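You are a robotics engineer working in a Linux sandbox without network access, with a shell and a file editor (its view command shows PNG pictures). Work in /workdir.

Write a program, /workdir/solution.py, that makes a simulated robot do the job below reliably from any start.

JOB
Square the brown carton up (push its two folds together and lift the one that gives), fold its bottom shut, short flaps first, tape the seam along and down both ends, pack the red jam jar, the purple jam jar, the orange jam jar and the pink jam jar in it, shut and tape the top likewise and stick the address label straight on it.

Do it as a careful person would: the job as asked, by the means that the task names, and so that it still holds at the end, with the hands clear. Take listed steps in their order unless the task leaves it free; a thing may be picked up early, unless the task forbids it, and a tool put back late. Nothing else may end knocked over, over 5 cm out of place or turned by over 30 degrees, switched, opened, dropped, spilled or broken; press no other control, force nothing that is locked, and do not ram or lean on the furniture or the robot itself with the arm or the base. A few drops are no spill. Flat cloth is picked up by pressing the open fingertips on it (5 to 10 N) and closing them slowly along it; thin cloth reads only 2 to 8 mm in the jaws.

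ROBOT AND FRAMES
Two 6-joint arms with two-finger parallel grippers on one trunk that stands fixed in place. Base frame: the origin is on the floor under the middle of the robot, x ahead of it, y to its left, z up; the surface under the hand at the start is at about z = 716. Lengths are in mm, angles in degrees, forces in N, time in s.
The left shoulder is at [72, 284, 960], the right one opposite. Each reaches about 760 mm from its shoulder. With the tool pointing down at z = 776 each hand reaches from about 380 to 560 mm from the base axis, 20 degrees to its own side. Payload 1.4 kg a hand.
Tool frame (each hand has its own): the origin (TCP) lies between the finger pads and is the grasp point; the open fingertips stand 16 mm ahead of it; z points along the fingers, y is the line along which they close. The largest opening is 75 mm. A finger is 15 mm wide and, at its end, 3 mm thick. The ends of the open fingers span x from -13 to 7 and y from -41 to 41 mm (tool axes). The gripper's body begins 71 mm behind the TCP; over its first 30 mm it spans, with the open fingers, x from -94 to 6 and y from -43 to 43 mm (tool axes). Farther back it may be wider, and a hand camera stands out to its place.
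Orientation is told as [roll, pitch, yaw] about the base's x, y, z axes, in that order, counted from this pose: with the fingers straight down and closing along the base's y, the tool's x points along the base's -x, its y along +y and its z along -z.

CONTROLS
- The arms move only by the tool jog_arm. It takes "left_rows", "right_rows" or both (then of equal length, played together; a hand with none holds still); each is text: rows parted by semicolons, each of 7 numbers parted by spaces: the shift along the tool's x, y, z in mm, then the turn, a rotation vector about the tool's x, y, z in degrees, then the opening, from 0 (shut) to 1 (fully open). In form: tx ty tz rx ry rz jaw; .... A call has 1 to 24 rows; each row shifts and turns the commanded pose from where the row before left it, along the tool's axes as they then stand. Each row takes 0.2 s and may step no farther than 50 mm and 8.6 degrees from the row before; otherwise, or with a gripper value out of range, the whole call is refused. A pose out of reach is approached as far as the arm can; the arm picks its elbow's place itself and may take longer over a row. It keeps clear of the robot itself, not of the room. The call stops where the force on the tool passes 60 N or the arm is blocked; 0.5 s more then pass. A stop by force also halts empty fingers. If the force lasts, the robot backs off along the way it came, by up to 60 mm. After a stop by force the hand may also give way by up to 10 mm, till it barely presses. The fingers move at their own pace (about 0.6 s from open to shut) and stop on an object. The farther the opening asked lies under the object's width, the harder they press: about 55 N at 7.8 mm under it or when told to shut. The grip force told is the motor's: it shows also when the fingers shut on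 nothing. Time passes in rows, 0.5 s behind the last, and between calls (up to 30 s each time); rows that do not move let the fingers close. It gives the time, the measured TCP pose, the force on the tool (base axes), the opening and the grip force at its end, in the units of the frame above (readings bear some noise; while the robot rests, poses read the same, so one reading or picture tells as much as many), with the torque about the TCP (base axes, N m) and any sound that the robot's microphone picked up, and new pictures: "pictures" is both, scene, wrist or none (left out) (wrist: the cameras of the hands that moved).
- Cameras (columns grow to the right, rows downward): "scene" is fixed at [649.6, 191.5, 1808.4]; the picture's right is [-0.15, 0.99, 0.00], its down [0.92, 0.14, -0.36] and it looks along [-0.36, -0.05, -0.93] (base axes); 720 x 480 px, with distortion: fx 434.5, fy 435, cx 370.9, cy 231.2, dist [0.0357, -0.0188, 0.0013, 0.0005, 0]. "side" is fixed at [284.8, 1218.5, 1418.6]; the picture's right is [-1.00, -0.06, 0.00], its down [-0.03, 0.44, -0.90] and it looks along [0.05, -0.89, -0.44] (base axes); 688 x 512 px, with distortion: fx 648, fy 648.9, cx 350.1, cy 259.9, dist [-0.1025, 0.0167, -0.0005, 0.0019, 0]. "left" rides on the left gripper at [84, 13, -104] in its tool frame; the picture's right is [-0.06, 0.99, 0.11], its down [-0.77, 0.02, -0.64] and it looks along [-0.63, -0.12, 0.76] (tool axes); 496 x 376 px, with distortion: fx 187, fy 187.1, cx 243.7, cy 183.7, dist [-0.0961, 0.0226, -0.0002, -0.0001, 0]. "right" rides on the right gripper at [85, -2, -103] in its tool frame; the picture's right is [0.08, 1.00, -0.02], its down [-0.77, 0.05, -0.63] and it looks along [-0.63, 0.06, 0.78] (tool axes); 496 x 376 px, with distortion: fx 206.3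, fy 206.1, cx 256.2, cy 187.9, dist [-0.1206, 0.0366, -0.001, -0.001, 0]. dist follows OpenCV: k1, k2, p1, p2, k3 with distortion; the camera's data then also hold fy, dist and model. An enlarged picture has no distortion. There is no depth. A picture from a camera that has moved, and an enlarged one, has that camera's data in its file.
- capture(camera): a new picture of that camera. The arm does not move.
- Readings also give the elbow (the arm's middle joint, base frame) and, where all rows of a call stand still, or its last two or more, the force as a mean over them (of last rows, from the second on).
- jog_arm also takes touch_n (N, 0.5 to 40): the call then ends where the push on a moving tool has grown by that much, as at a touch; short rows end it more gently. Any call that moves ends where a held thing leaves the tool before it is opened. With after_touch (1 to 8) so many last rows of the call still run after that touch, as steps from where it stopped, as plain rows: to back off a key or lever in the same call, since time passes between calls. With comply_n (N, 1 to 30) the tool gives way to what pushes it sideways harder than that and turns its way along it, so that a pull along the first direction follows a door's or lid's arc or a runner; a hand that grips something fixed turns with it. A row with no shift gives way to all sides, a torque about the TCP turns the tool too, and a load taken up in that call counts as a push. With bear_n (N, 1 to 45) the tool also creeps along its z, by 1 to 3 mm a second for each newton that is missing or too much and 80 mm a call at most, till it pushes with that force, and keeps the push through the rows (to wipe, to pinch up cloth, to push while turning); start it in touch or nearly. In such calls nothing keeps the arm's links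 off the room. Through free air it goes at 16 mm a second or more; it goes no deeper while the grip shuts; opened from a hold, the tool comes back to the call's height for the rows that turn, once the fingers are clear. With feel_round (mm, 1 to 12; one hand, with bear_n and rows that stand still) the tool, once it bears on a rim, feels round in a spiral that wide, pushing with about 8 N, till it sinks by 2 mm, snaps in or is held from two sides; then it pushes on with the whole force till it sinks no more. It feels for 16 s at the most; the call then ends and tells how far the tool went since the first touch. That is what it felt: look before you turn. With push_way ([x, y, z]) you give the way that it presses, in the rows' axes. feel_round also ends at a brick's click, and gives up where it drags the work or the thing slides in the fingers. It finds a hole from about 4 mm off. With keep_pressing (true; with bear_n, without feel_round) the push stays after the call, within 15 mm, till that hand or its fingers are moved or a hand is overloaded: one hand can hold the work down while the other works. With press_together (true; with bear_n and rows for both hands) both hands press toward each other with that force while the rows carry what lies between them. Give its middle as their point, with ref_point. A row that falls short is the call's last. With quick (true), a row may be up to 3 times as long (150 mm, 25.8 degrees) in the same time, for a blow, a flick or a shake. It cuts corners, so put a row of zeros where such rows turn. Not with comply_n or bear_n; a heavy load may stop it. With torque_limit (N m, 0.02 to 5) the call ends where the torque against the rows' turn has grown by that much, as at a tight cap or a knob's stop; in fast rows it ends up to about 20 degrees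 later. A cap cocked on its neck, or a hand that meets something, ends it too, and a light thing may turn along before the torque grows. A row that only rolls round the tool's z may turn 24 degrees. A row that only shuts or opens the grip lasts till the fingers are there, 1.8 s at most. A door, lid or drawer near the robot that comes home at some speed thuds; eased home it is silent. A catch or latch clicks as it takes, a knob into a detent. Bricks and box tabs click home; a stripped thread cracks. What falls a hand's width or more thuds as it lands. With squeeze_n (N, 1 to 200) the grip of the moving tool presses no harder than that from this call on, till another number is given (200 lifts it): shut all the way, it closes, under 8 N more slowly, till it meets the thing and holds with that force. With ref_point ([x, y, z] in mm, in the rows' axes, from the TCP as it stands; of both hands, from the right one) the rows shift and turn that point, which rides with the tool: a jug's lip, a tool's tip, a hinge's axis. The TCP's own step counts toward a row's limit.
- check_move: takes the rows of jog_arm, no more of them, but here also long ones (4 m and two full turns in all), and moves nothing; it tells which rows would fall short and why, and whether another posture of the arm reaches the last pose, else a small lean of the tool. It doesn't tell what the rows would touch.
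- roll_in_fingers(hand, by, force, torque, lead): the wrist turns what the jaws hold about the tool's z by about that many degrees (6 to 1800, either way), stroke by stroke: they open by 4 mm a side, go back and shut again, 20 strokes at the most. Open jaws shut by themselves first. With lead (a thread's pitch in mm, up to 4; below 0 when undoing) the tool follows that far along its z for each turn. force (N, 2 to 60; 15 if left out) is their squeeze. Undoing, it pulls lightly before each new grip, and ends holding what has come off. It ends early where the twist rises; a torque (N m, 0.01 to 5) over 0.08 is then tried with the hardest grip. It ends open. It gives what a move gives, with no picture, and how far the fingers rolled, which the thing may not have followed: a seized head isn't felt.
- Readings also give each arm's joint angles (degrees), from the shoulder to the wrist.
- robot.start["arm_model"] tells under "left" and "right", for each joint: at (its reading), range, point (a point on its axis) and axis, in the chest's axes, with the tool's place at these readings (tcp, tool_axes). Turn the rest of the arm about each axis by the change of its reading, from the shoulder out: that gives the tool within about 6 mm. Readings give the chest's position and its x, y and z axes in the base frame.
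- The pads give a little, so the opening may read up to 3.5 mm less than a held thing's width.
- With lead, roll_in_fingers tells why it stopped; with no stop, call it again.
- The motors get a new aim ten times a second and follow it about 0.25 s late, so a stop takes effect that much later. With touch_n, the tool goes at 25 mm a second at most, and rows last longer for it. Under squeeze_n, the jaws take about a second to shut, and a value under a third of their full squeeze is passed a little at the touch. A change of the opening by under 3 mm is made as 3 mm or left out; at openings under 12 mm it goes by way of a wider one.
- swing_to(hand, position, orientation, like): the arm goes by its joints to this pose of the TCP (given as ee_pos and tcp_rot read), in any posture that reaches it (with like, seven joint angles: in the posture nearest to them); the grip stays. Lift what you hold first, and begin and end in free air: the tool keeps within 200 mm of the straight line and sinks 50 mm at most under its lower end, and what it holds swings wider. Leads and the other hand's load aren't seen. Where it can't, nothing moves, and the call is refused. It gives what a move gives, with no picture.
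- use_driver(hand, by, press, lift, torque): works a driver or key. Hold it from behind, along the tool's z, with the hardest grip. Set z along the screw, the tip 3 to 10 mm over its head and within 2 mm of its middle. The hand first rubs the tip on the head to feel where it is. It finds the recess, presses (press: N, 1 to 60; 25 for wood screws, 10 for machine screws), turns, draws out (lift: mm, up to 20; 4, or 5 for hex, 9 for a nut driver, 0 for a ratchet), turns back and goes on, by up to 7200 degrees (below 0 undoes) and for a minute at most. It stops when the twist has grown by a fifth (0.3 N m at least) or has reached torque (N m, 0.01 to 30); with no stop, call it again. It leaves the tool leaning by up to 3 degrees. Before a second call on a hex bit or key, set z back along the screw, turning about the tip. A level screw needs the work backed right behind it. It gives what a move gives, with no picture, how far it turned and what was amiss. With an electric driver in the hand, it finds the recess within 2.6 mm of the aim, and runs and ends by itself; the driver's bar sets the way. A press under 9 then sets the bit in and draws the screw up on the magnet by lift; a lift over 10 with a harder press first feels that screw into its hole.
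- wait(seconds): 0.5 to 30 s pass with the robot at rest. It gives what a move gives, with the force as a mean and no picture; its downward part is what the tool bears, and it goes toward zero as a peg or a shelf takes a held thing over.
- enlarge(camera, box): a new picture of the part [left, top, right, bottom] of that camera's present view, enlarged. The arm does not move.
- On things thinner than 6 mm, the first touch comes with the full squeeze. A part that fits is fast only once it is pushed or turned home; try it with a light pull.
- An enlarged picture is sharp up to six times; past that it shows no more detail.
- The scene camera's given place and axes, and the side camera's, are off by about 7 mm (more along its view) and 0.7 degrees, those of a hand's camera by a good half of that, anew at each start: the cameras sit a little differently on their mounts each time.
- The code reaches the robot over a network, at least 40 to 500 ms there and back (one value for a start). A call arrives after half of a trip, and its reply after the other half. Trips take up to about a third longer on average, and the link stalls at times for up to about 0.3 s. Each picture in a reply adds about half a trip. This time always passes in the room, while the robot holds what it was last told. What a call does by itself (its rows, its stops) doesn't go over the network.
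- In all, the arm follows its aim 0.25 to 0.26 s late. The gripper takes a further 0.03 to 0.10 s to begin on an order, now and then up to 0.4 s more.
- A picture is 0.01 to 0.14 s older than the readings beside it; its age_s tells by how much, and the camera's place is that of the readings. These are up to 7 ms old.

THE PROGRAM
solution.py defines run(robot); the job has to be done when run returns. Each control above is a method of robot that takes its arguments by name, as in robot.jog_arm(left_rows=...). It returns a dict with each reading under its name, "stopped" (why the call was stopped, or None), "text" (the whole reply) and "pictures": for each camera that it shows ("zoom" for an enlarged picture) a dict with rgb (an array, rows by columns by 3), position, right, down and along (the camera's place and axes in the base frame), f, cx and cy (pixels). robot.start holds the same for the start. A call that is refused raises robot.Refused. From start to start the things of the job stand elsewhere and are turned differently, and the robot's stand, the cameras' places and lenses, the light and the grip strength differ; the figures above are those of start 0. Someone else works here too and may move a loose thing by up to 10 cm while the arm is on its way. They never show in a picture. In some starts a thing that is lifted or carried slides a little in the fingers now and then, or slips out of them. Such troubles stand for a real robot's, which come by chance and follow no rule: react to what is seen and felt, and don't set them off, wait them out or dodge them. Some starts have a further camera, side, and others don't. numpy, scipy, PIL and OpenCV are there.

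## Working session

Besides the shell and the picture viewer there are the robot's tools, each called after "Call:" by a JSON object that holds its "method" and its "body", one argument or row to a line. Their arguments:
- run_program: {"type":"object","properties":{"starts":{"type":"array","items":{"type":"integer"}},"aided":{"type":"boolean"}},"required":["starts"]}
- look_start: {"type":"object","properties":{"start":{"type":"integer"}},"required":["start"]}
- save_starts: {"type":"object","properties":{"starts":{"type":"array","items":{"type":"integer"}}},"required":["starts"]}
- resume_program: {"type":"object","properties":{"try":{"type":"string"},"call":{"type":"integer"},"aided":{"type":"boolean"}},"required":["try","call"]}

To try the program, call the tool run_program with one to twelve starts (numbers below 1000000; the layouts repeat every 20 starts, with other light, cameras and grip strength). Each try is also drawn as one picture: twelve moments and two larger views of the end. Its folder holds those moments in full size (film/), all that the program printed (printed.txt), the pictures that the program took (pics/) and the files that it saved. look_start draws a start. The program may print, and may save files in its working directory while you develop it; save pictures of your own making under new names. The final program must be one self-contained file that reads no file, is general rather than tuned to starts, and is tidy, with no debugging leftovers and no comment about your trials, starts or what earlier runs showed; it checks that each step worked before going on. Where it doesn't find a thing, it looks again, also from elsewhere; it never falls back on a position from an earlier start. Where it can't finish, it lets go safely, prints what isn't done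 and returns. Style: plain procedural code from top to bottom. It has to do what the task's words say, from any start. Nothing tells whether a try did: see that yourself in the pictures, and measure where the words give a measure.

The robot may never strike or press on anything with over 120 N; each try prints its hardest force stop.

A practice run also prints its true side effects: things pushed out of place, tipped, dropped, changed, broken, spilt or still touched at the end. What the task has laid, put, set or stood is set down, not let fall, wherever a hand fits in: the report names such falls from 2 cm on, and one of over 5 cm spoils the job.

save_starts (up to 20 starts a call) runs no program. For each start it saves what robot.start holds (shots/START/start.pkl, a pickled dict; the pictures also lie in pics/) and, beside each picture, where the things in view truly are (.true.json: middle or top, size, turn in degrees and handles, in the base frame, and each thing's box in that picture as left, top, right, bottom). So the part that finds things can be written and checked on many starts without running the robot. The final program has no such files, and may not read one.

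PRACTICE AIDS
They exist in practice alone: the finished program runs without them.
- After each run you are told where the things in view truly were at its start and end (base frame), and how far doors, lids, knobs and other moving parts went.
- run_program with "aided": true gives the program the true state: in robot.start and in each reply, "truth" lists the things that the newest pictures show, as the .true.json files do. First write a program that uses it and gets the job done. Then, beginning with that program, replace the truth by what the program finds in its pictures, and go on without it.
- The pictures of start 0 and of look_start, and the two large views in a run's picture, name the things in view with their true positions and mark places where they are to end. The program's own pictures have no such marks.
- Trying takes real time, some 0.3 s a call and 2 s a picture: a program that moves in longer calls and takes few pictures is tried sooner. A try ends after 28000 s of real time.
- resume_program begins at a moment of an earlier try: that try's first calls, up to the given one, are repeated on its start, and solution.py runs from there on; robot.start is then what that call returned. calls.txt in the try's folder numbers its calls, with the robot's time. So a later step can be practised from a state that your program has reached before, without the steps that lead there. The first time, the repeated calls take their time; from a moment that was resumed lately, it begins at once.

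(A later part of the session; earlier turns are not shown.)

```bash
cd /workdir && ls && wc src/*.py && cat mk
```

```text
__pycache__
dev
mk
out
pics
runs
shots
solution.py
src
start0
v
   202   1177   7645 src/a_arm.py
   331   1980  15512 src/b_motion.py
   467   3274  23530 src/c_vision.py
   171   1184   9437 src/d_survey.py
   144    876   6120 src/e_plan.py
   173   1197   9303 src/f_square.py
   400   2528  19670 src/g_fold.py
   283   1951  15173 src/h_tape.py
   186   1295   9882 src/i_pack.py
   124    858   6519 src/j_label.py
   123    505   4524 src/k_job.py
  2604  16825 127315 total
#!/bin/bash
cd /workdir; cat src/[a-y]_*.py dev/devlib2.py "$@" > solution.py; python3 -m py_compile solution.py
```

```bash
cd /workdir && cat src/h_tape.py src/k_job.py
```

```text
# ---------------------------------------------------------------- the tape gun

GUN_BULK = np.vstack([GUN_BALLS + (0, 0, GUN_HEIGHT, 0), [(*point, 0) for point in (HUB, ROLLER, vec(-10, -15, 0))]])


def gun_grasp(for_taping, jaw):
    """The left hand on the gun's handle. For taping it has to sit the other way round, for which the gun must lie across the arm's way."""
    point, R = (vec(-44, -17, -3), lean(X, 8, X)) if for_taping else (vec(-44, -17, 5), lean(X, 3, -X))
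    return [hold("left", point, R, jaw, at=0 * X)]


def gun_in_hand(grasp):
    """The gun's frame in the tool's axes, as a grasp should leave it."""
    _, point, R, *_ = grasp[0]
    return -point @ R, R.T


def see_gun(robot):
    S["gun"] = search(robot, "tape gun", find_gun, "left")
    S["things"]["gun"] = gun_boxes(S["gun"])
    return gun_frame(S["gun"])


def gun_lies_at(robot, place):
    see_gun(robot)
    log("gun off", fm(S["gun"] - place))  #DEV
    return norm((S["gun"] - place)[:2]) < 45 and abs(wrap(S["gun"][2] - place[2])) < 20


def slide_gun(robot, by):
    """Slides the gun under a fingertip on its hub, for places where the robot's beam is in the way of a grasp."""
    def finger(along=0.0, down=0.0, onward=0.0):
        middle, A = gun_frame(S["gun"])
        point = middle + A @ HUB + 26 * UP + by * along - 12 * unit(by)
        return [hold("left", point, outward("left", point), 0.0, unit(by) * onward - UP * down)]

    reach(robot, ROOM, shifted(finger(), 70 * UP))
    see_gun(robot)
    reach(robot, ROOM, shifted(finger(), 70 * UP))
    work(robot, ROOM, shifted(finger(), 30 * UP), finger(), finger(0, 20), finger(0, 20, 12), finger(1, 20, 12), finger(1, 15), finger(1),
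         shifted(finger(1), 70 * UP), step=9)
    peek_gun(robot, "slid")  #DEV
    see_gun(robot)


def short_of_room(place):
    """How much farther out than at a place the gun has to lie for the hand to get round its handle."""
    return next((out for out in range(0, 100, 5) if ease(moved(gun_frame(place + out * X), gun_grasp(False, 1.0)), S["things"]) > 8), 0)


def grip_gun(robot, frame, grasp):
    """Shuts the fingers on the handle; a little higher up, if they catch the wide plate under it."""
    grip(robot, 0.0)
    for rise in (5, 10):
        if opening("left") > 45:
            log("plate", opening("left"))  #DEV
            grip(robot, 1.0)
            work(robot, ROOM, shifted(with_jaw(moved(frame, grasp), 1.0), rise * UP))
            grip(robot, 0.0)
    if not 12 < opening("left") < 40:
        raise Trouble("the tape gun was missed")
    S["in hand"] = origin, A = gun_in_hand(grasp)
    S["things"].pop("gun")
    take_up(frame, grasp, carried(origin, A, GUN_BALLS), 4, origin + A @ vec(16, -15, 0))


def take_gun(robot, for_taping):
    if not for_taping and short_of_room(S["gun"]):
        slide_gun(robot, (short_of_room(S["gun"]) + 15) * X)
    around = gun_grasp(for_taping, 1.0)
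    frame = approach(robot, gun_frame(S["gun"]), shifted(around, 75 * UP), see_gun)
    work(robot, frame, shifted(around, 50 * UP), around)
    grip_gun(robot, frame, gun_grasp(for_taping, 0.0))
    work(robot, frame, shifted(gun_grasp(for_taping, 0.0), 40 * UP))
    peek_gun(robot, "taken")  #DEV


def lay_gun(robot, for_taping, place):
    frame = gun_frame(place)
    reach(robot, frame, shifted(gun_grasp(for_taping, 0.0), 40 * UP), step=22)
    work(robot, frame, gun_grasp(for_taping, 0.0), step=8)
    let_loose("left")
    work(robot, frame, gun_grasp(for_taping, 0.0))
    grip(robot, 0.8)
    work(robot, frame, shifted(gun_grasp(for_taping, 0.8), 75 * UP))
    S["gun"], S["things"]["gun"] = place, gun_boxes(place)
    peek_gun(robot, "laid")  #DEV


def find_fallen_gun(robot, view):
    """The gun's place and how it is rolled, from pictures taken round what looks like its handle; or None."""
    seen = from_above(view, red, 35) * (S["on table"] > -100) * (norm(table_grid(MAP_X, MAP_Y) - BASE["left"]) < 700)
    score, handle = best_match(seen, lambda x, y: 3 * oblong(x, y, 120, 24) - oblong(x, y, 120, 56), np.arange(0, 180, 5), 72)
    log("handle", fm(handle), "%.2f" % score)  #DEV
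    if score < 0.34:
        return None
    (middle, A), found = lying(handle, 40), []
    S["things"]["gun"] = [(middle, A, vec(240, 70, 70))]
    views = [look(robot, "scene", middle, 260), *close_views(robot, "left", middle + grid(range(-200, 201, 50), (-40, 40), [10]) @ A.T, (0.5, 1), 6)]
    for rolled, turned in itertools.product(GUN_RESTS, (0, 180)):
        places = handle + grid(range(-20, 21, 5), range(-20, 21, 5), turned + np.arange(-9, 10, 3))
        places -= gun_frame(places, rolled)[1] @ HANDLE * (1, 1, 0)
        likeness = gun_likeness(views, *gun_frame(places, rolled))
        found.append((likeness.max(), rolled, *places[np.argsort(likeness)[-4:]].mean(axis=0)))
    log("fallen gun", *map(fm, sorted(found)[::-1][:2]))  #DEV
    likeness, rolled, *place = max(found)
    return (vec(*place), rolled) if likeness > 40 else None


def roll_gun(robot, place, rolled, by):
    """Takes the gun from above by its handle, and rolls it through most of a quarter turn on a free spot.
    It settles between the open fingers while they turn back up round the handle."""
    def grasp(sway, slant, side):
        R = about(0, sway - rolled) @ lean(X, slant, side * X)
        return [hold("left", HANDLE + 21 * X - 2 * R[:, 2], R, at=0 * X)]

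    def from_the_top(frame, holds):
        return [shifted(with_jaw(moved(frame, holds), 0.85), rise * UP) for rise in (110, 55, 0)]

    frame = middle, A = gun_frame(place, rolled)
    S["things"]["gun"] = gun_boxes(place, rolled)[1:] + [(middle - 27 * A[:, 2], A, vec(40, 29, 1))]
    sway, *option = easiest(grid((0, 12, -12, 24, -24), (0, 15, -15, 30), (1, -1)), lambda option: from_the_top(frame, grasp(*option)), 10, ())
    high, low, around = from_the_top(frame, grasp(sway, *option))
    log("roll", sway, fm(option), round(ease(high + low + around, ())))  #DEV
    reach(robot, ROOM, high)
    home_in(robot, ROOM, low)
    work(robot, ROOM, around, step=8)
    grip_gun(robot, frame, grasp(sway, *option))
    work(robot, ROOM, with_jaw(high, 0.0))
    peek_gun(robot, "raised")  #DEV
    A = about(1, -5) @ about(0, rolled + 0.85 * by)
    spheres = carried(0 * X, A, GUN_BALLS)
    tilted = vec(0, by / 9, (spheres[:, 3] - spheres[:, 2]).max() - 8), A
    down, way_out = moved(tilted, grasp(0, *option)), from_the_top((tilted[0] * UP - 20 * X, A), grasp(-0.85 * by, *option))[::-1]
    places = grid(np.arange(320, 640, 16), np.arange(-40, 640, 16), np.arange(-50, 51, 10) - by)
    places[:, 2] += atan(*(places - BASE["left"]).T[1::-1])
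    bulk = np.vstack([GUN_BULK + (0, 25, 0, 0), GUN_BULK - (0, 25, 0, 0), (*HANDLE, 0)])
    goal = lying(best_place(places, bulk, [down, *way_out], cost=norm((places - S["park"])[:, :2]) / 40, leeway=0)[0], 0)
    log("goal", fm(goal[0]), fm(rotvec(goal[1])))  #DEV
    reach(robot, goal, shifted(down, 60 * UP), step=22)
    work(robot, goal, down, step=8)
    let_loose("left")
    work(robot, goal, down)
    peek_gun(robot, "down")  #DEV
    grip(robot, (opening("left") + 20) / 75)
    work(robot, goal, *way_out)
    peek_gun(robot, "rolled")  #DEV


def right_gun(robot):
    """Rolls a gun that has fallen on its edge or its back over, till it lies as it should."""
    for _ in range(4):
        if find_gun(robot, overview(robot)) is not None:
            return
        place, rolled = search(robot, "tape gun", find_fallen_gun, "left", S["scene"])
        if not rolled:
            return
        roll_gun(robot, place, rolled, -90 * np.sign(rolled))


def roller_hold(x, z, slant, push=0 * X, y=0.0):
    """The gun with its roller at a place over the seam, its nose slanting down and back."""
    origin, A = S["in hand"]
    nose, back = -vec(cos(slant), 0, sin(slant)), vec(-sin(slant), 0, cos(slant))
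    return [hold("left", vec(x, y, z), np.column_stack([nose, back, np.cross(nose, back)]) @ A.T, 0.0, vec(*push), origin + A @ (ROLLER + vec(0, -2.5, 2)))]


def tape_ran():
    """Whether tape was heard to come off the roll, and not to part, since this was last asked."""
    heard, S["heard"] = S["heard"], []
    return "rip" in heard and "snap" not in heard


def tape_near_half(robot, frame):
    """Rolls the tape up the near wall and on to the middle of the seam.
    Gives the carton's frame as the roller felt it, and whether the tape ran on the wall and on the seam."""
    home_in(robot, frame, roller_hold(-100, 90, 76, y=70) + roller_hold(-135, 75, 74, y=35), step=15)
    home_in(robot, frame, roller_hold(-135, 45, 76, y=20) + roller_hold(-134, 8, 78))
    frame = home_in(robot, frame, roller_hold(-121, 8, 82) + roller_hold(-115.5, 8, 82, (5, 0, 0)), X)
    peek_gun(robot, "press", frame)  #DEV
    S["heard"].clear()
    home_in(robot, frame, roller_hold(-115.5, 20, 82, (5.5, 0, 1)) + roller_hold(-115.5, 42, 80, (5, 0, 1))
            + roller_hold(-112, 60, 75, (3, 0, 0.5)) + roller_hold(-90, 66, 73), step=6)
    on_wall = (S["heard"][-2:] == ["rip"] * 2) | tape_ran()
    frame = home_in(robot, frame, roller_hold(-87, 62, 74, (0.5, 0, -6)) + roller_hold(-42, 62, 76, (0.5, 0, -6)), UP, step=6)
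    peek_gun(robot, "half", frame)  #DEV
    return frame, on_wall, tape_ran()


def tape_far_half(robot, frame):
    """Rolls the tape on to the seam's end and down the far wall, and tips the gun till its blade cuts. Tells whether it did."""
    frame = home_in(robot, frame, roller_hold(30, 62, 65, (0.5, 0, -6)) + roller_hold(55, 62, 50, (0.5, 0, -6)), UP, degrees=3)
    home_in(robot, frame, roller_hold(88, 62, 32, (0, 0, -5)) + roller_hold(108, 62, 30, (0, 0, -2)) + roller_hold(124, 56, 30) + roller_hold(124, 40, 30), degrees=3)
    on_top = tape_ran()
    frame = home_in(robot, frame, roller_hold(115.5, 39, 32, (-5, 0, -1)), X)
    peek_gun(robot, "wall", frame)  #DEV
    S["heard"] = [sound for sound in S["heard"] if sound != "rip"]
    work(robot, frame, roller_hold(115.5, 24, 32, (-5, 0, -1)), step=8)
    whole = on_top and "snap" not in S["heard"]
    home_in(robot, frame, roller_hold(115.5, 10, 32, (-5, 0, -1)))
    whole, S["heard"] = whole and S["heard"][:1] == ["rip"], S["heard"][-1:]
    for slant in (50, 56, 62, 68):
        if "snap" not in S["heard"]:
            work(robot, frame, roller_hold(115.5, 12, slant, (-5, 0, -1)), step=8, degrees=3)
    peek_gun(robot, "cut", frame)  #DEV
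    work(robot, frame, roller_hold(115.5, 12, 50), roller_hold(140, 15, 45), roller_hold(140, 100, 45), step=8)
    return whole and "snap" in S["heard"]


def tape_seam(robot):
    """Lays one strip of tape up the near wall, along the seam and down the far wall. The right hand holds the carton and makes way for it."""
    making_way = [seam_holder(16), seam_holder(0), shifted(seam_holder(0), vec(8, -10, 15)), shifted(side_holder(0), vec(20, 0, 15)), side_holder(0), side_holder(14)]
    for off in (0, 0, 6, -6):
        middle, A = see_standing(robot, (), ("left",))
        take_gun(robot, True)
        reach(robot, (middle, A), roller_hold(-60, 100, 78, y=170), step=25)
        frame, on_wall, on_seam = tape_near_half(robot, (middle + off * A[:, 1], A))
        if on_seam:
            work(robot, (middle, A), *making_way, step=8)
            S["taped"] = tape_far_half(robot, frame) and on_wall
            work(robot, frame, roller_hold(20, 150, 60, y=170), step=25)
        else:
            work(robot, frame, roller_hold(-42, 62, 76), roller_hold(-42, 100, 90), roller_hold(-60, 100, 78, y=170))
        lay_gun(robot, True, S["park"])
        if S["taped"]:
            return work(robot, frame, side_holder(0), shifted(side_holder(0), vec(0, -50, 70)))
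        if on_seam:
            work(robot, see_standing(robot, (), ("left",)), *making_way[::-1], step=8)
    raise Trouble("the tape did not run from end to end")


# ---------------------------------------------------------------- turning the carton over

def turn_over(robot):
    """Lifts the carton by two points under its middle of mass, so that its bottom swings down, and sets it down on that."""
    frame = approach(robot, carton_frame(), wall_clamp(-25, 90, 0, 40), see_standing)
    goal = lying(S["spot"], 0)
    work(robot, frame, wall_clamp(-25, -60, 0, 30), wall_clamp(-25, -60, 0), wall_clamp(-25, -60, 5), step=10)
    work(robot, goal, wall_clamp(-45, 190, 5, 0, 0.5), step=10)
    robot.wait(seconds=3)
    work(robot, goal, wall_clamp(-45, 165, 5), wall_clamp(-10, 140, 5), wall_clamp(25, 106, 5), step=6)
    work(robot, goal, wall_clamp(25, 110, 0), wall_clamp(25, 115, 0, 35), wall_clamp(25, 230, 0, 45))
    note_carton(resting(lying(S["spot"], ON_BOTTOM)[0], (S["spot"][2], 90, 0), 90, 90, np.zeros(4)))
    watch_carton(robot)
    frame, feeler = see_standing(robot), [hold("right", vec(-35, -20, ON_FLAPS - 18), lean(X, 15, -X))]
    swing(robot, aside("left"))
    reach(robot, frame, shifted(feeler, 60 * UP))
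    work(robot, frame, feeler, step=8)
    shut = lag_of(frame, *feeler)[2] < -11
    log("feeler", fm(lag_of(frame, *feeler)))  #DEV
    work(robot, frame, shifted(feeler, 60 * UP))
    if shut:
        note_carton(resting(frame[0] + (ON_FLAPS - ON_BOTTOM) * UP, (S["carton"][YAW], 90, 0), 90, 0, np.full(4, 90)))
        raise Trouble("the carton has not turned over")


# ---------------------------------------------------------------- where to work

def work_spot():
    """Where on the table the standing carton can be folded, taped and turned over."""
    S["in hand"] = gun_in_hand(gun_grasp(True, 0.0))
    stages = [[far_pinch(0.7)], shifted([near_folder(0, 0)], -30 * X), shifted([left_folder(0, 0)], 30 * Y), shifted(right_bender(0, 0.6), 0, 30),
              right_bender(46, 0.0), [both_holder(5), near_holder(90, 6)], [left_folder(90, 11), right_finger(90, 9, 50)], side_holder(14)]
    stages += [roller_hold(*at) for at in ((-130, 75, 78, 0 * X, 35), (-125, 5, 82), (-20, 62, 76), (128, 62, 30), (128, -3, 32), (115, -3, 54))]
    stages += [roller_hold(*at) + seam_holder(16) for at in ((-113, 48, 79), (-134, 8, 78))]
    stages = [moved((height * UP, np.eye(3)), stage) for height in (ON_FLAPS, ON_BOTTOM) for stage in stages]
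    bulk = grid(np.linspace(-104, 104, 5), np.linspace(-79, 79, 4), (0, 60, 170), [10])
    places = grid(np.arange(380, 480, 10), np.arange(-130, 170, 10), np.arange(16, 50, 4))
    return best_place(places, bulk, stages, ("carton",), norm((places - (425, -40, 28)) * (1, 0.4, 3)) / 10)


def gun_park():
    """Where the gun can lie across the left arm's way, clear of the carton as it is squared up and as it stands."""
    stages = [shifted(gun_grasp(for_taping, 0.8), height * UP) for for_taping in (False, True) for height in (GUN_HEIGHT, 100)]
    places = grid(np.arange(200, 620, 16), np.arange(100, 640, 16), np.r_[-132:-30:8, 40:140:8])
    del S["things"]["gun"]
    middle, A = lying(squaring_place()[0], 60)
    S["things"]["work"] = [(middle + 20 * A[:, 0], A, vec(235, 130, 60)), (*lying(S["spot"] - (0, 0, 6), 100), vec(125, 100, 100))]
    best = best_place(places, GUN_BULK, stages, (), norm(places - S["gun"]) / 40, -10)
    S["things"].update(work=[], gun=gun_boxes(S["gun"]))
    return best


# ---------------------------------------------------------------- the job

def look_round(robot):
    """Finds all things, and chooses where the carton is to stand and the gun to lie in the meantime."""
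    get_to_know_arms(robot)
    take_stock(robot)
    note_carton(S["carton"])
    S["spot"], most = work_spot()
    log("spot", fm(S["spot"]), round(most))  #DEV
    S["park"], most = gun_park()
    log("park", fm(S["park"]), round(most))  #DEV
    S["gun's home"] = S["gun"]


def ready_gun(robot):
    """Lays the gun out of the work's way, and so that it can be taken for taping."""
    if S["failures"]:
        right_gun(robot)
        if gun_lies_at(robot, S["park"]):
            return
    middle, A = gun_frame(S["gun"])
    nose_inward = A[:, 0] @ (middle - BASE["left"]) < 0
    take_gun(robot, nose_inward)
    lay_gun(robot, nose_inward, S["park"])


def shut_and_tape(robot):
    tried = S["failures"] > 0
    S["taped"] = tried and S["taped"]
    if tried:
        see_flaps(robot)
        ready_gun(robot)
    if not S["taped"]:
        set_right(robot)
        if (tried or flap([LEFT, RIGHT]).max() > 4) and flap([FAR, NEAR]).min() < 8 and flap([LEFT, RIGHT]).min() > -20:
            spread_long_flaps(robot)
        fold_flaps(robot)
        tape_seam(robot)
    S["taped"] = is_shut(robot)
    if not S["taped"]:
        raise Trouble("the flaps are not shut")


def ready_carton(robot):
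    set_right(robot)
    open_wide(robot)


def return_gun(robot):
    home = S["gun's home"]
    if S["failures"]:
        ready_gun(robot)
    take_gun(robot, False)
    lay_gun(robot, False, home + min(short_of_room(home), 35) * X)
    if not gun_lies_at(robot, home):
        raise Trouble("the tape gun is not back in its place")


def clear_hand(robot, hand):
    """Eases the hands off what they press on. Then one of them puts back what it carries and draws away."""
    move(robot, *[(*pose(one), None) for one in HANDS], or_less=True)
    if S["load"][hand][1].any() and opening(hand) < 8:
        let_loose(hand)
    if hand in S["taken"]:
        work(robot, ROOM, [hold(hand, fingertip(hand) + 60 * UP, pose(hand)[1])], or_less=True)
        reach(robot, ROOM, shifted(S["taken"][hand], 40 * UP), step=22)
        work(robot, ROOM, S["taken"][hand], step=8, or_less=True)
        let_loose(hand)
    free = [hold(hand, fingertip(hand), pose(hand)[1], min(opening(hand) / 75 + 0.25, 1.0))]
    work(robot, ROOM, free, free, free, *[shifted(free, from_beam(hand) + rise * UP, 30) for rise in (40, 100)], or_less=True)


def let_go(robot):
    for hand in sorted(HANDS, key=lambda hand: hand in S["taken"]):
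        for _ in range(2):
            try:
                clear_hand(robot, hand)
                break
            except (Trouble, robot.Refused) as trouble:
                print("The %s hand could not be cleared: %s." % (hand, trouble))


STEPS = [("find the things", look_round),
         ("lay the tape gun ready", ready_gun),
         ("square the carton up", square_up),
         ("stand the carton up", stand_up),
         ("shut and tape the bottom", shut_and_tape),
         ("turn the carton over", turn_over),
         ("set the carton ready", ready_carton),
         *[("pack the %s jam jar" % colour, lambda robot, colour=colour: pack_jar(robot, colour)) for colour in JAMS],
         ("shut and tape the top", shut_and_tape),
         ("put the tape gun back", return_gun),
         ("lay the label on", lay_label),
         ("press the label down", press_label)]


def attempt(robot, name, step):
    """Tries a step a few times, letting go after each failure. Tells whether it was done."""
    for failures in range(5):
        S["failures"] = failures
        try:
            step(robot)
            return True
        except (Trouble, robot.Refused) as trouble:
            print("Could not %s: %s." % (name, trouble))
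            log("TROUBLE", trouble, where(trouble))  #DEV
            let_go(robot)
    return False


def run(robot):
    robot = begin(robot)  #DEV
    wake(robot)
    undone, stuck = [], False
    for name, step in STEPS:
        log("=====", STEPS.index((name, step)), name, round(time.time() - DEV["t0"]))  #DEV
        if stuck or not attempt(robot, name, step):
            undone.append(name)
            stuck |= step is not return_gun
    print("Not done: %s." % ", ".join(undone) if undone else "The carton is packed, taped and labelled.")
    log("===== NOT DONE" if undone else "===== ALL DONE", round(time.time() - DEV["t0"]))  #DEV
```

```bash
cd /workdir && cat src/a_arm.py src/b_motion.py
```

```text
"""Squares up a carton, tapes its bottom, packs four jam jars, tapes its top and sticks the label on."""
import itertools
import math
import re

import cv2
import numpy as np
from scipy.optimize import least_squares
from scipy.spatial.transform import Rotation

HANDS = ("left", "right")
X, Y, UP = np.eye(3)
S = {}      # what is known of the robot and the work


class Trouble(Exception):
    """A step that could not be done."""


# ---------------------------------------------------------------- geometry

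def vec(*parts):
    return np.array(parts, float)


def norm(v):
    return np.linalg.norm(v, axis=-1)


def unit(v):
    return v / np.maximum(norm(v), 1e-9)[..., None]


def sin(angle):
    return np.sin(np.radians(angle))


def cos(angle):
    return np.cos(np.radians(angle))


def atan(y, x):
    return np.degrees(np.arctan2(y, x))


def wrap(angle, period=360.0):
    return (angle + period / 2) % period - period / 2


def rotvec(R):
    return np.degrees(cv2.Rodrigues(R)[0].ravel())


def from_rotvec(v):
    return cv2.Rodrigues(np.radians(v))[0]


def turn(axis, angle):
    return from_rotvec(unit(axis) * angle)


def about(k, angles):
    """Rotations about the k-th axis, one for each angle."""
    R = np.zeros(np.shape(angles) + (3, 3))
    i, j, c, s = (k + 1) % 3, (k + 2) % 3, cos(angles), sin(angles)
    R[..., k, k], R[..., i, i], R[..., j, j], R[..., j, i], R[..., i, j] = 1, c, c, s, -s
    return R


def axes(z, x):
    """Tool axes with the fingers along z and the tool's x nearest to the given way."""
    z = unit(z)
    x = unit(x - z * (x @ z))
    return np.column_stack([x, np.cross(z, x), z])


def lean(way, angle, x):
    """Tool axes with the fingers turned by an angle from straight down toward a level way."""
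    return axes(unit(way) * sin(angle) - UP * cos(angle), x)


def box_gap(spheres, middle, A, half):
    """The least distance from balls (x, y, z, radius) to a box."""
    d = np.abs((spheres[..., :3] - middle) @ A) - half
    return (norm(np.maximum(d, 0)) + np.minimum(d.max(axis=-1), 0) - spheres[..., 3]).min(axis=-1)


def balls_gap(one, other):
    one, other = one[..., :, None, :], other[..., None, :, :]
    return (norm(one[..., :3] - other[..., :3]) - one[..., 3] - other[..., 3]).min(axis=(-1, -2))


# ---------------------------------------------------------------- the arms

DOWN_POSE = np.diag([-1.0, 1.0, -1.0])
BASE = {"left": vec(60, 300, 960), "right": vec(60, -300, 960)}
LOWEST, HIGHEST = vec(-140, -88, 16, -88, 2, -118), vec(140, 118, 175, 88, 178, 118)
SPRINGS = vec(80, 80, 80, 10, 10, 10)       # N m for a radian that a joint gives
FINGERTIP = vec(0, 0, 16)
BEAM = (vec(30, 0, 862), vec(140, 410, 32))
EMPTY = (np.zeros((0, 4)), 0 * UP, FINGERTIP)       # a hand's load: its balls, the force that bears it, and where
HAND_BALLS = np.array([(0, 0, 4, 10), (-10, 0, -20, 18), (-16, 0, -46, 23), (-48, 0, -44, 22), (-78, 0, -56, 22),
                       (-12, 26, -75, 19), (-12, -26, -75, 19), (-76, 26, -75, 19), (-76, -26, -75, 19),
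                       (-44, 0, -105, 32), (-44, 0, -140, 31), (-44, 0, -172, 31),
                       (25, 0, -118, 10), (55, 0, -118, 10), (91, 0, -116, 22)], float)
WRIST_BALLS = np.array([(68, 0, -4, 32), (67, 0, 20, 32), (27, 0, 60, 32), (0, 0, 74, 46)], float)
FOREARM_BALLS = np.array([(10, 0, 35, 38), (10, 0, 70, 33), (0, 0, 125, 39), (0, 40, 195, 40), (0, -40, 195, 40), (-48, 26, 233, 47), (-48, -26, 233, 47)], float)
ARM, LIMB = slice(19, 34), slice(34)        # which balls cover an arm without and with its hand


def other(hand):
    return HANDS[hand == "left"]


def joints(hand, p, R):
    """Joint angles for a tool pose; out of reach, the elbow is told beyond its limit."""
    origin, tilt = S["base"][hand]
    w = (p - 166.3 * R[..., 2] - 44 * R[..., 0] - origin) @ tilt
    swivel = atan(w[..., 1], w[..., 0])
    A = about(2, -swivel) @ tilt.T @ R
    pitch = atan(-A[..., 0, 2], -A[..., 2, 2])
    side = np.degrees(np.arcsin(np.clip(A[..., 1, 2], -1, 1)))
    B = DOWN_POSE @ about(0, -side) @ about(1, -pitch) @ A
    r, h = np.hypot(w[..., 0], w[..., 1]) - 20 + 74 * sin(pitch), w[..., 2] + 74 * cos(pitch)
    d = np.hypot(r, h)
    bend = np.degrees(np.arccos(np.clip((d * d - 264 ** 2 - 252.24 ** 2) / (2 * 264 * 252.24), -1, 1)))
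    shoulder = atan(r, h) - atan(252.24 * sin(bend), 264 + 252.24 * cos(bend))
    elbow = bend + 13.76 - np.maximum(d - 516.24, 0) / 4
    return np.stack([swivel, shoulder, elbow, 180 + pitch - shoulder - elbow, 90 - side, atan(B[..., 1, 0], B[..., 0, 0])], axis=-1)


def links(hand, q):
    """The elbow, and the places and axes of the forearm's end, the wrist and the tool."""
    origin, tilt = S["base"][hand]
    swivel = tilt @ about(2, q[..., 0])
    elbow = origin + 20 * swivel[..., 0] + 264 * (swivel @ about(1, q[..., 1]))[..., 2]
    F = swivel @ about(1, q[..., 1] + q[..., 2] - 180)
    knuckle, A = elbow + F @ vec(60, 0, -245), F @ about(1, q[..., 3])
    wrist = knuckle - 74 * A[..., 2]
    R = A @ about(0, 90 - q[..., 4]) @ DOWN_POSE @ about(2, q[..., 5])
    return elbow, (knuckle, F), (wrist, A), (wrist + 166.3 * R[..., 2] + 44 * R[..., 0], R)


def forward(hand, q):
    return links(hand, q)[3]


def margin(q):
    """Degrees left to the nearest joint limit."""
    return np.minimum(q - LOWEST, HIGHEST - q).min(axis=-1)


def carried(origin, A, local):
    """Balls (x, y, z, radius) given in a frame, told in the room's axes."""
    middles = origin[..., None, :] + local[:, :3] @ np.swapaxes(A, -1, -2)
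    return np.concatenate([middles, np.broadcast_to(local[:, 3:], middles.shape[:-1] + (1,))], axis=-1)


def balls(hand, q, jaw=0.0):
    """Balls that cover a hand, its arm, and what it holds."""
    elbow, forearm, wrist, tool = links(hand, q)
    spread = vec(0, 37 * jaw, 0, 0)
    parts = [carried(*tool, np.vstack([HAND_BALLS[:4] + spread, HAND_BALLS[:4] - spread, HAND_BALLS[4:]])),
             carried(*wrist, WRIST_BALLS), carried(*forearm, FOREARM_BALLS)]
    parts += [carried(elbow + t * (BASE[hand] - elbow), np.eye(3), vec(0, 0, 0, 44)[None]) for t in (0.2, 0.4, 0.6, 0.8)]
    return np.concatenate(parts + [carried(*tool, S["load"][hand][0])], axis=-2)


def jacobian(hand, q, at):
    """Metres for a radian that a point of the tool moves with each joint."""
    p, R = forward(hand, q[..., None, :] + 0.01 * np.eye(7, 6))
    point = p + R @ at
    return (point[..., :6, :] - point[..., 6:, :]) / 1000 / math.radians(0.01)


def give(hand, q, push, at):
    """By how much the soft joints give when a point of the tool pushes with a force."""
    return np.degrees(jacobian(hand, q, at) @ push / SPRINGS)


def misread(hand, q):
    """By how much the joints' true angles differ from the motors': an offset, and the play that the arm's weight takes up."""
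    _, (knuckle, _), (wrist, A), (p, R) = links(hand, q)
    palm = p + R @ vec(-36, 0, -100)
    levers = [(np.cross(UP, palm - hinge) * axis).sum(axis=-1) for hinge, axis in ((knuckle, A[..., 1]), (wrist, -A[..., 0]), (wrist, R[..., 2]))]
    return S["offsets"][hand] + 0.25 * np.tanh(np.stack(levers, axis=-1) / vec(10, 12, 6)) @ np.eye(6)[3:]


def rectified(hand, p, R):
    """A pose told by the robot, moved along with the arm's true base."""
    origin, tilt = S["base"][hand]
    return origin + tilt @ (p - BASE[hand]), tilt @ R


def motor_angles(hand):
    R = Rotation.from_euler("xyz", S["reading"][hand + "_tcp_rot"], degrees=True).as_matrix() @ DOWN_POSE
    return joints(hand, *rectified(hand, vec(*S["reading"][hand + "_ee_pos"]), R))


def posture(hand):
    q = motor_angles(hand)
    return q + misread(hand, q)


def pose(hand):
    return forward(hand, posture(hand))


def fingertip(hand, at=FINGERTIP):
    p, R = pose(hand)
    return p + R @ at


def opening(hand):
    return S["reading"][hand + "_finger_gap"]


def felt(hand, at=FINGERTIP):
    """The force with which a point of the tool pushes, from how far the joints give."""
    q = posture(hand)
    return np.linalg.lstsq(jacobian(hand, q, at) / SPRINGS[:, None], np.radians(S["aim"][hand][:6] - q), rcond=None)[0]


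# ---------------------------------------------------------------- moving

def strides(hand, track, step, degrees):
    """How many rows each piece of a track of joint angles needs."""
    p, R = forward(hand, track[:, :6])
    turned = np.degrees(np.arccos(np.clip(((R[1:] * R[:-1]).sum(axis=(1, 2)) - 1) / 2, -1, 1)))
    return np.maximum(norm(np.diff(p, axis=0)) / step, turned / degrees)


def between(track, places):
    return np.column_stack([np.interp(places, range(len(track)), column) for column in track.T])


def allowance(hand, q):
    """What to add to true joint angles to have the motors' aims."""
    return give(hand, q, *S["load"][hand][1:]) - misread(hand, q)


def in_rows(tracks):
    """Tracks cut into steps that fit a row, each with the motors' aims put before it."""
    full = {}
    for hand, track in tracks.items():
        track = np.vstack([S["aim"][hand], track])
        motors = np.clip(track[:, :6] + allowance(hand, track[:, :6]), LOWEST, HIGHEST)
        full[hand] = np.column_stack([np.vstack([S["sent"][hand], motors[1:]]), track])
    counts = np.ceil(np.max([strides(hand, track, 48, 8.3) for hand, track in full.items()], axis=0) + 1e-6)
    places = np.concatenate([i + np.arange(1, n + 1) / n for i, n in enumerate(counts)])
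    check_tracks(full)  #DEV
    return {hand: between(track, places) for hand, track in full.items()}


def play(robot, tracks, or_less=False):
    """Plays tracks of true joint angles and openings. It goes on past a few rows that fall only a little short."""
    shortfall = 0.0
    while min(map(len, tracks.values())):
        tracks = in_rows(tracks)
        done, stop, missed = send(robot, {hand: np.array_split(track, math.ceil(len(track) / 24))[0] for hand, track in tracks.items()})
        shortfall += missed
        if shortfall > 40 and not or_less:
            raise Trouble(stop)
        if shortfall > 40:
            return
        tracks = {hand: track[done:, 6:] for hand, track in tracks.items()}


def send(robot, tracks):
    """Makes one call and keeps count of where the motors were sent. Tells how many rows ran, what stopped them, and how badly."""
    rows = {}
    for hand, track in tracks.items():
        p, R = forward(hand, np.vstack([S["sent"][hand], track[:, :6]]))
        steps = [(*(p[i + 1] - p[i]) @ R[i], *rotvec(R[i].T @ R[i + 1]), jaw) for i, jaw in enumerate(track[:, 12])]
        rows[hand + "_rows"] = ";".join(" ".join("%.4f" % number for number in step) for step in steps)
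    S["reading"] = reply = robot.jog_arm(**rows)
    S["heard"] += re.findall(r"\w+", reply.get("heard") or "")
    short = {hand: reply[key] for hand in HANDS for key in reply if key.startswith(hand + " hand out of reach")}
    stop, missed = reply["stopped"] or " ".join(short.values()), math.inf if reply["stopped"] else 4.0 * len(short)
    row = re.search(r"row (\d+)", stop)
    for hand, track in tracks.items():
        track = track[:max(int(row.group(1)), 1)] if row else track
        (a, b), (A, B) = forward(hand, np.vstack([S["sent"][hand], track[:, :6]])[-2:])
        S["sent"][hand], S["aim"][hand] = np.split(track[-1], [6])
        missing = re.search(r"short by ([\d.]+) mm and ([\d.]+)", short.get(hand, ""))
        if missing:
            length, angle = map(float, missing.groups())
            S["sent"][hand] = joints(hand, b + unit(a - b) * length, B @ turn(rotvec(B.T @ A), angle))
            missed += length + angle
        if "measured one" in stop:
            S["sent"][hand] = motor_angles(hand)
        S["unsure"][hand] += 1
        if missing or reply["stopped"]:
            S["unsure"][hand] = math.inf
            take_aim(hand, track[-1, 12])
    after_call(reply)  #DEV
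    return len(track), stop, missed


def take_aim(hand, jaw):
    """Goes on from where the motors were last sent."""
    S["aim"][hand] = np.r_[S["sent"][hand] - allowance(hand, S["sent"][hand]), jaw]


def renew_aim(robot, hand):
    """Tells an arm in free air its whole pose, since after many calls or a stop the count of its steps is no longer exact."""
    (origin, tilt), (p, R) = S["base"][hand], forward(hand, S["sent"][hand])
    orientation = Rotation.from_matrix(tilt.T @ R @ DOWN_POSE).as_euler("xyz", degrees=True)
    was = [fingertip(one) for one in (hand, other(hand))]  #DEV
    try:
        S["reading"] = robot.swing_to(hand=hand, position=(BASE[hand] + (p - origin) @ tilt).tolist(), orientation=orientation.tolist(),
                                      like=S["reading"][hand + "_joint angles"])
        log("   renew", hand[0], S["unsure"][hand], *[fm(fingertip(one) - p, 1) for one, p in zip((hand, other(hand)), was)])  #DEV
        S["unsure"][hand] = 0
    except robot.Refused as refusal:
        print("The %s arm keeps its count for now: %s" % (hand, refusal))


def named(left, right):
    return {hand: part for hand, part in zip(HANDS, (left, right)) if part is not None}


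def off_beam(hand, q, jaw):
    return box_gap(balls(hand, np.array([q, q + allowance(hand, q)]), jaw or 0.0), *beam(hand)).min(axis=0) / 2 - 1


def arms_gap(postures):
    """The room between the arms as their control reckons it; it lets the hands themselves come close."""
    one, two = (balls(hand, q + allowance(hand, q), jaw) - (*S["base"][hand][0] - BASE[hand], 0) for hand, q, jaw in postures)
    return np.minimum(balls_gap(one[..., ARM, :], two[..., LIMB, :]), balls_gap(one[..., LIMB, :], two[..., ARM, :]))


def off_arm(hand, q, jaw, beside):
    return arms_gap([(hand, q, jaw or 0.0), (other(hand), beside[:6], beside[6])]) / 2 - 7


def leaned_off(R, wanted):
    """Tool axes near R at which nothing that is wanted is below zero."""
    nudges = np.array([about(k, angle) for k, angle in ((0, 0.1), (1, 0.1), (2, 0.1), (2, 0))])
    for _ in range(40):
        lack = (np.minimum(wanted(nudges @ R), 0) ** 2).sum(axis=1)
        if lack[3] < 0.5:
            break
        R = turn(lack[3] - lack[:3], 1.0) @ R
    leaned(DEV["hand"], _)  #DEV
    return R


def state_of(hand, way, beside=None):
    """Joint angles and opening for a waypoint (position, axes, opening); an opening of None stays as it is.
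    The tool leans about its fingertips where it has to, to keep off the beam and off the other arm in a given state."""
    jaw = S["aim"][hand][6] if way[2] is None else way[2]

    def solved(R):
        return np.clip(joints(hand, way[0] + (way[1] - R) @ FINGERTIP, R), LOWEST - 4, HIGHEST + 4)

    def wanted(R):
        q = solved(R)
        apart = [] if beside is None or hand in S["taken"] else [off_arm(hand, q, jaw, beside)]
        return np.column_stack([off_beam(hand, q, jaw), *apart])

    DEV["hand"] = hand  #DEV
    return np.r_[solved(leaned_off(way[1], wanted)), jaw]


def move(robot, left=None, right=None, step=15.0, degrees=6.0, or_less=False):
    """Moves the hands together along straight lines through their waypoints."""
    ways = {hand: way if isinstance(way, list) else [way] for hand, way in named(left, right).items()}
    states, starts, tracks = dict(S["aim"]), dict(S["aim"]), {hand: [] for hand in ways}
    for i in range(max(map(len, ways.values()))):
        pairs = {}
        for hand, way in ways.items():
            p, R, jaw = way[min(i, len(way) - 1)]
            pairs[hand] = np.array([starts[hand], state_of(hand, (p, R, starts[hand][6] if jaw is None else jaw))])
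            starts[hand] = pairs[hand][1]
        n = math.ceil(max(strides(hand, pair, step, degrees)[0] for hand, pair in pairs.items()) + 1e-6)
        for k, (hand, pair) in itertools.product(np.arange(1, n + 1) / n, pairs.items()):
            (a, b), (A, B) = forward(hand, pair[:, :6])
            states[hand] = state_of(hand, (a + (b - a) * k, A @ from_rotvec(rotvec(A.T @ B) * k), pair[1, 6]), states[other(hand)])
            tracks[hand].append(states[hand])
    play(robot, tracks, or_less)


def grip(robot, left=None, right=None):
    play(robot, {hand: [np.r_[S["aim"][hand][:6], jaw]] for hand, jaw in named(left, right).items()})


def beam(hand):
    """A box round the robot's beam, both where it is and where an arm's control takes it to be."""
    shift = S["base"][hand][0] - BASE[hand] if hand else 0 * X
    return BEAM[0] + shift / 2, np.eye(3), BEAM[1] + np.abs(shift) / 2


def from_beam(hand):
    """The shift that takes a hand well away from the beam."""
    return max(35 - box_gap(balls(hand, posture(hand)), *beam(hand)), 0) * X


def room(spheres, hand=None, but=()):
    """The distances from balls to the table, the robot's beam and each known thing."""
    boxes = [beam(hand)] + [box for name, parts in S["things"].items() if name not in but for box in parts]
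    return np.array([(spheres[..., 2] - spheres[..., 3]).min(axis=-1) - S["table"]] + [box_gap(spheres, *box) for box in boxes])


def stays_clear(gaps, spheres, distance=22):
    """Whether a way keeps a good distance from everything, except near ends that lie closer."""
    gone = np.r_[0, np.cumsum(norm(np.diff(spheres[..., :3], axis=0)).max(axis=1))]
    asked = np.minimum(np.minimum(gaps[..., :1] + gone / 8, gaps[..., -1:] + (gone[-1] - gone) / 8) - 3, distance)
    return (gaps >= asked).all()


def route(hand, start, goal, beside=None, distance=22):
    """Postures between which the arm can swing freely from start to goal, or None."""
    jaw = max(start[6], goal[6])

    def gaps(spheres):
        return room(spheres, hand) if beside is None else np.vstack([room(spheres, hand), balls_gap(spheres, beside) - 15])

    def free(a, b):
        spheres = balls(hand, np.linspace(a, b, 3 + int(np.abs(b - a).max() / 2))[:, :6], jaw)
        return stays_clear(gaps(spheres), spheres, distance)

    if free(start, goal):
        return np.array([start, goal])
    chance = np.random.default_rng(0)
    nodes = start + (goal - start) * chance.uniform(-0.3, 1.3, (500, 1)).clip(0, 1)
    nodes[:, :6] += chance.normal(size=(500, 6)) * chance.uniform(3, 35, (500, 1))
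    p, R = forward(hand, np.array([start, goal])[:, :6])
    nodes[:8, :6] = np.vstack([joints(hand, p + UP * rise, R) for rise in (40, 80, 130, 200)])
    nodes[8:10, :6] = [(end[0], 10, 70, 60, 90, end[5]) for end in (start, goal)]
    kept = (margin(nodes[:, :6]) > 5) & (gaps(balls(hand, nodes[:, :6], jaw)).min(axis=0) > distance)
    nodes, plain = np.vstack([start, goal, nodes[kept][:200]]), 2 + kept[:10].sum()
    length = norm((nodes[:, None] - nodes)[..., :6] * vec(1.5, 1.5, 1.2, 1, 1, 0.7)) + 10
    length[:plain, :plain] *= 0.6
    cost, paths, offers = {0: 0.0}, {0: [0]}, np.full(length.shape, np.inf)
    offers[0, 2:] = (length[0] + 1.5 * length[1])[2:]
    for _ in range(1200):
        i, j = np.unravel_index(offers.argmin(), offers.shape)
        if np.isinf(offers[i, j]):
            break
        offers[i, j] = np.inf
        if free(nodes[i], nodes[j]):
            cost[j], paths[j] = cost[i] + length[i, j], paths[i] + [j]
            if free(nodes[j], goal):
                return nodes[paths[j] + [1]]
            offers[j] = cost[j] + length[j] + 1.5 * length[1]
            offers[:, [1, *paths]] = np.inf
    return route(hand, start, goal, beside, distance - 12) if distance > 0 else None


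def follow(robot, routes, step):
    """Plays routes of equal length at an even pace."""
    spent = np.r_[0, np.cumsum(np.max([strides(h, r, step, 7.5) for h, r in routes.items()], axis=0) + 1e-6)]
    places = np.interp(np.linspace(0, spent[-1], 1 + math.ceil(spent[-1]))[1:], spent, range(len(spent)))
    play(robot, {hand: between(track, places) for hand, track in routes.items()})
    for hand in routes:
        if S["unsure"][hand] > 15:
            renew_aim(robot, hand)


def evenly(postures):
    gone = np.r_[0, np.cumsum(norm(np.diff(postures, axis=0)) + 1e-6)]
    return between(postures, np.interp(np.linspace(0, gone[-1], 120), gone, range(len(gone))))


def swing(robot, left=None, right=None, step=42.0):
    """Takes the hands through free air to a waypoint each, round all known things and each other."""
    goals = {hand: state_of(hand, way) for hand, way in named(left, right).items()}
    if len(goals) == 2:
        routes = {hand: route(hand, S["aim"][hand], goal) for hand, goal in goals.items()}
        if all(found is not None for found in routes.values()):
            routes = {hand: evenly(found) for hand, found in routes.items()}
            spheres = [balls(hand, track[:, :6], track[:, 6].max()) for hand, track in routes.items()]
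            if stays_clear(balls_gap(*spheres) - 15, np.concatenate(spheres, axis=1)):
                return follow(robot, routes, step)
    for order in itertools.permutations(goals):
        states, routes = dict(S["aim"]), {}
        for hand in order:
            still = states[other(hand)]
            routes[hand] = route(hand, states[hand], goals[hand], balls(other(hand), still[:6], still[6]))
            states[hand] = goals[hand]
        if all(found is not None for found in routes.values()):
            for hand in order:
                follow(robot, {hand: evenly(routes[hand])}, step)
            return
    raise Trouble("no free way for the arm")


SPARE = vec(5, 5, 14, 6, 12, 4)


def slack(q):
    """For each joint, the degrees left to its limits beyond what is kept spare."""
    return np.minimum(q - LOWEST - SPARE, HIGHEST - q - SPARE.clip(0, 8))


def tip(hand, point, R, jaw=None, push=0 * UP, at=FINGERTIP):
    """A waypoint that puts a point of the hand at a place, pushing with a force.
    The tool leans off R if the reach or the beam needs it; a hand that carries something also leans away from the other arm."""
    def postures(R):
        q = joints(hand, point - R @ at, R)
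        return q, q + give(hand, q, push, at)

    def wanted(R):
        q, asked = postures(R)
        apart = [off_arm(hand, asked, jaw, S["aim"][other(hand)]) - 2.5] if hand in S["taken"] else []
        return np.column_stack([slack(q), margin(asked + allowance(hand, asked)) - 2, off_beam(hand, asked, jaw) - 2, *apart])

    DEV["hand"] = hand  #DEV
    return (*forward(hand, postures(leaned_off(R, wanted))[1]), jaw)


def outward(hand, point):
    """Tool axes that lean away from the arm's base, the more the farther off a point is."""
    way = (point - BASE[hand]) * (1, 1, 0)
    return lean(way, np.interp(norm(way), (400, 600), (0, 30)), -way)


def aside(hand, jaw=None):
    """A waypoint beside the robot, out of the cameras' way."""
    return (*forward(hand, vec(80 if hand == "left" else -80, 0, 90, 65, 90, 0)), jaw)


def wake(robot):
    S.update(reading=robot.start, heard=[], things={}, table=718.0, failures=0, aim={}, taken={}, unsure=dict.fromkeys(HANDS, 0))
    S["base"] = {hand: (BASE[hand], np.eye(3)) for hand in HANDS}
    S["offsets"] = {hand: np.zeros(6) for hand in HANDS}
    S["mount"] = {camera: np.zeros(6) for camera in (*HANDS, "scene")}
    S["load"] = {hand: EMPTY for hand in HANDS}
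    S["sent"] = {hand: motor_angles(hand) for hand in HANDS}
    S["tint"] = {}
    for hand in HANDS:
        take_aim(hand, min(opening(hand) / 75, 1.0))
```

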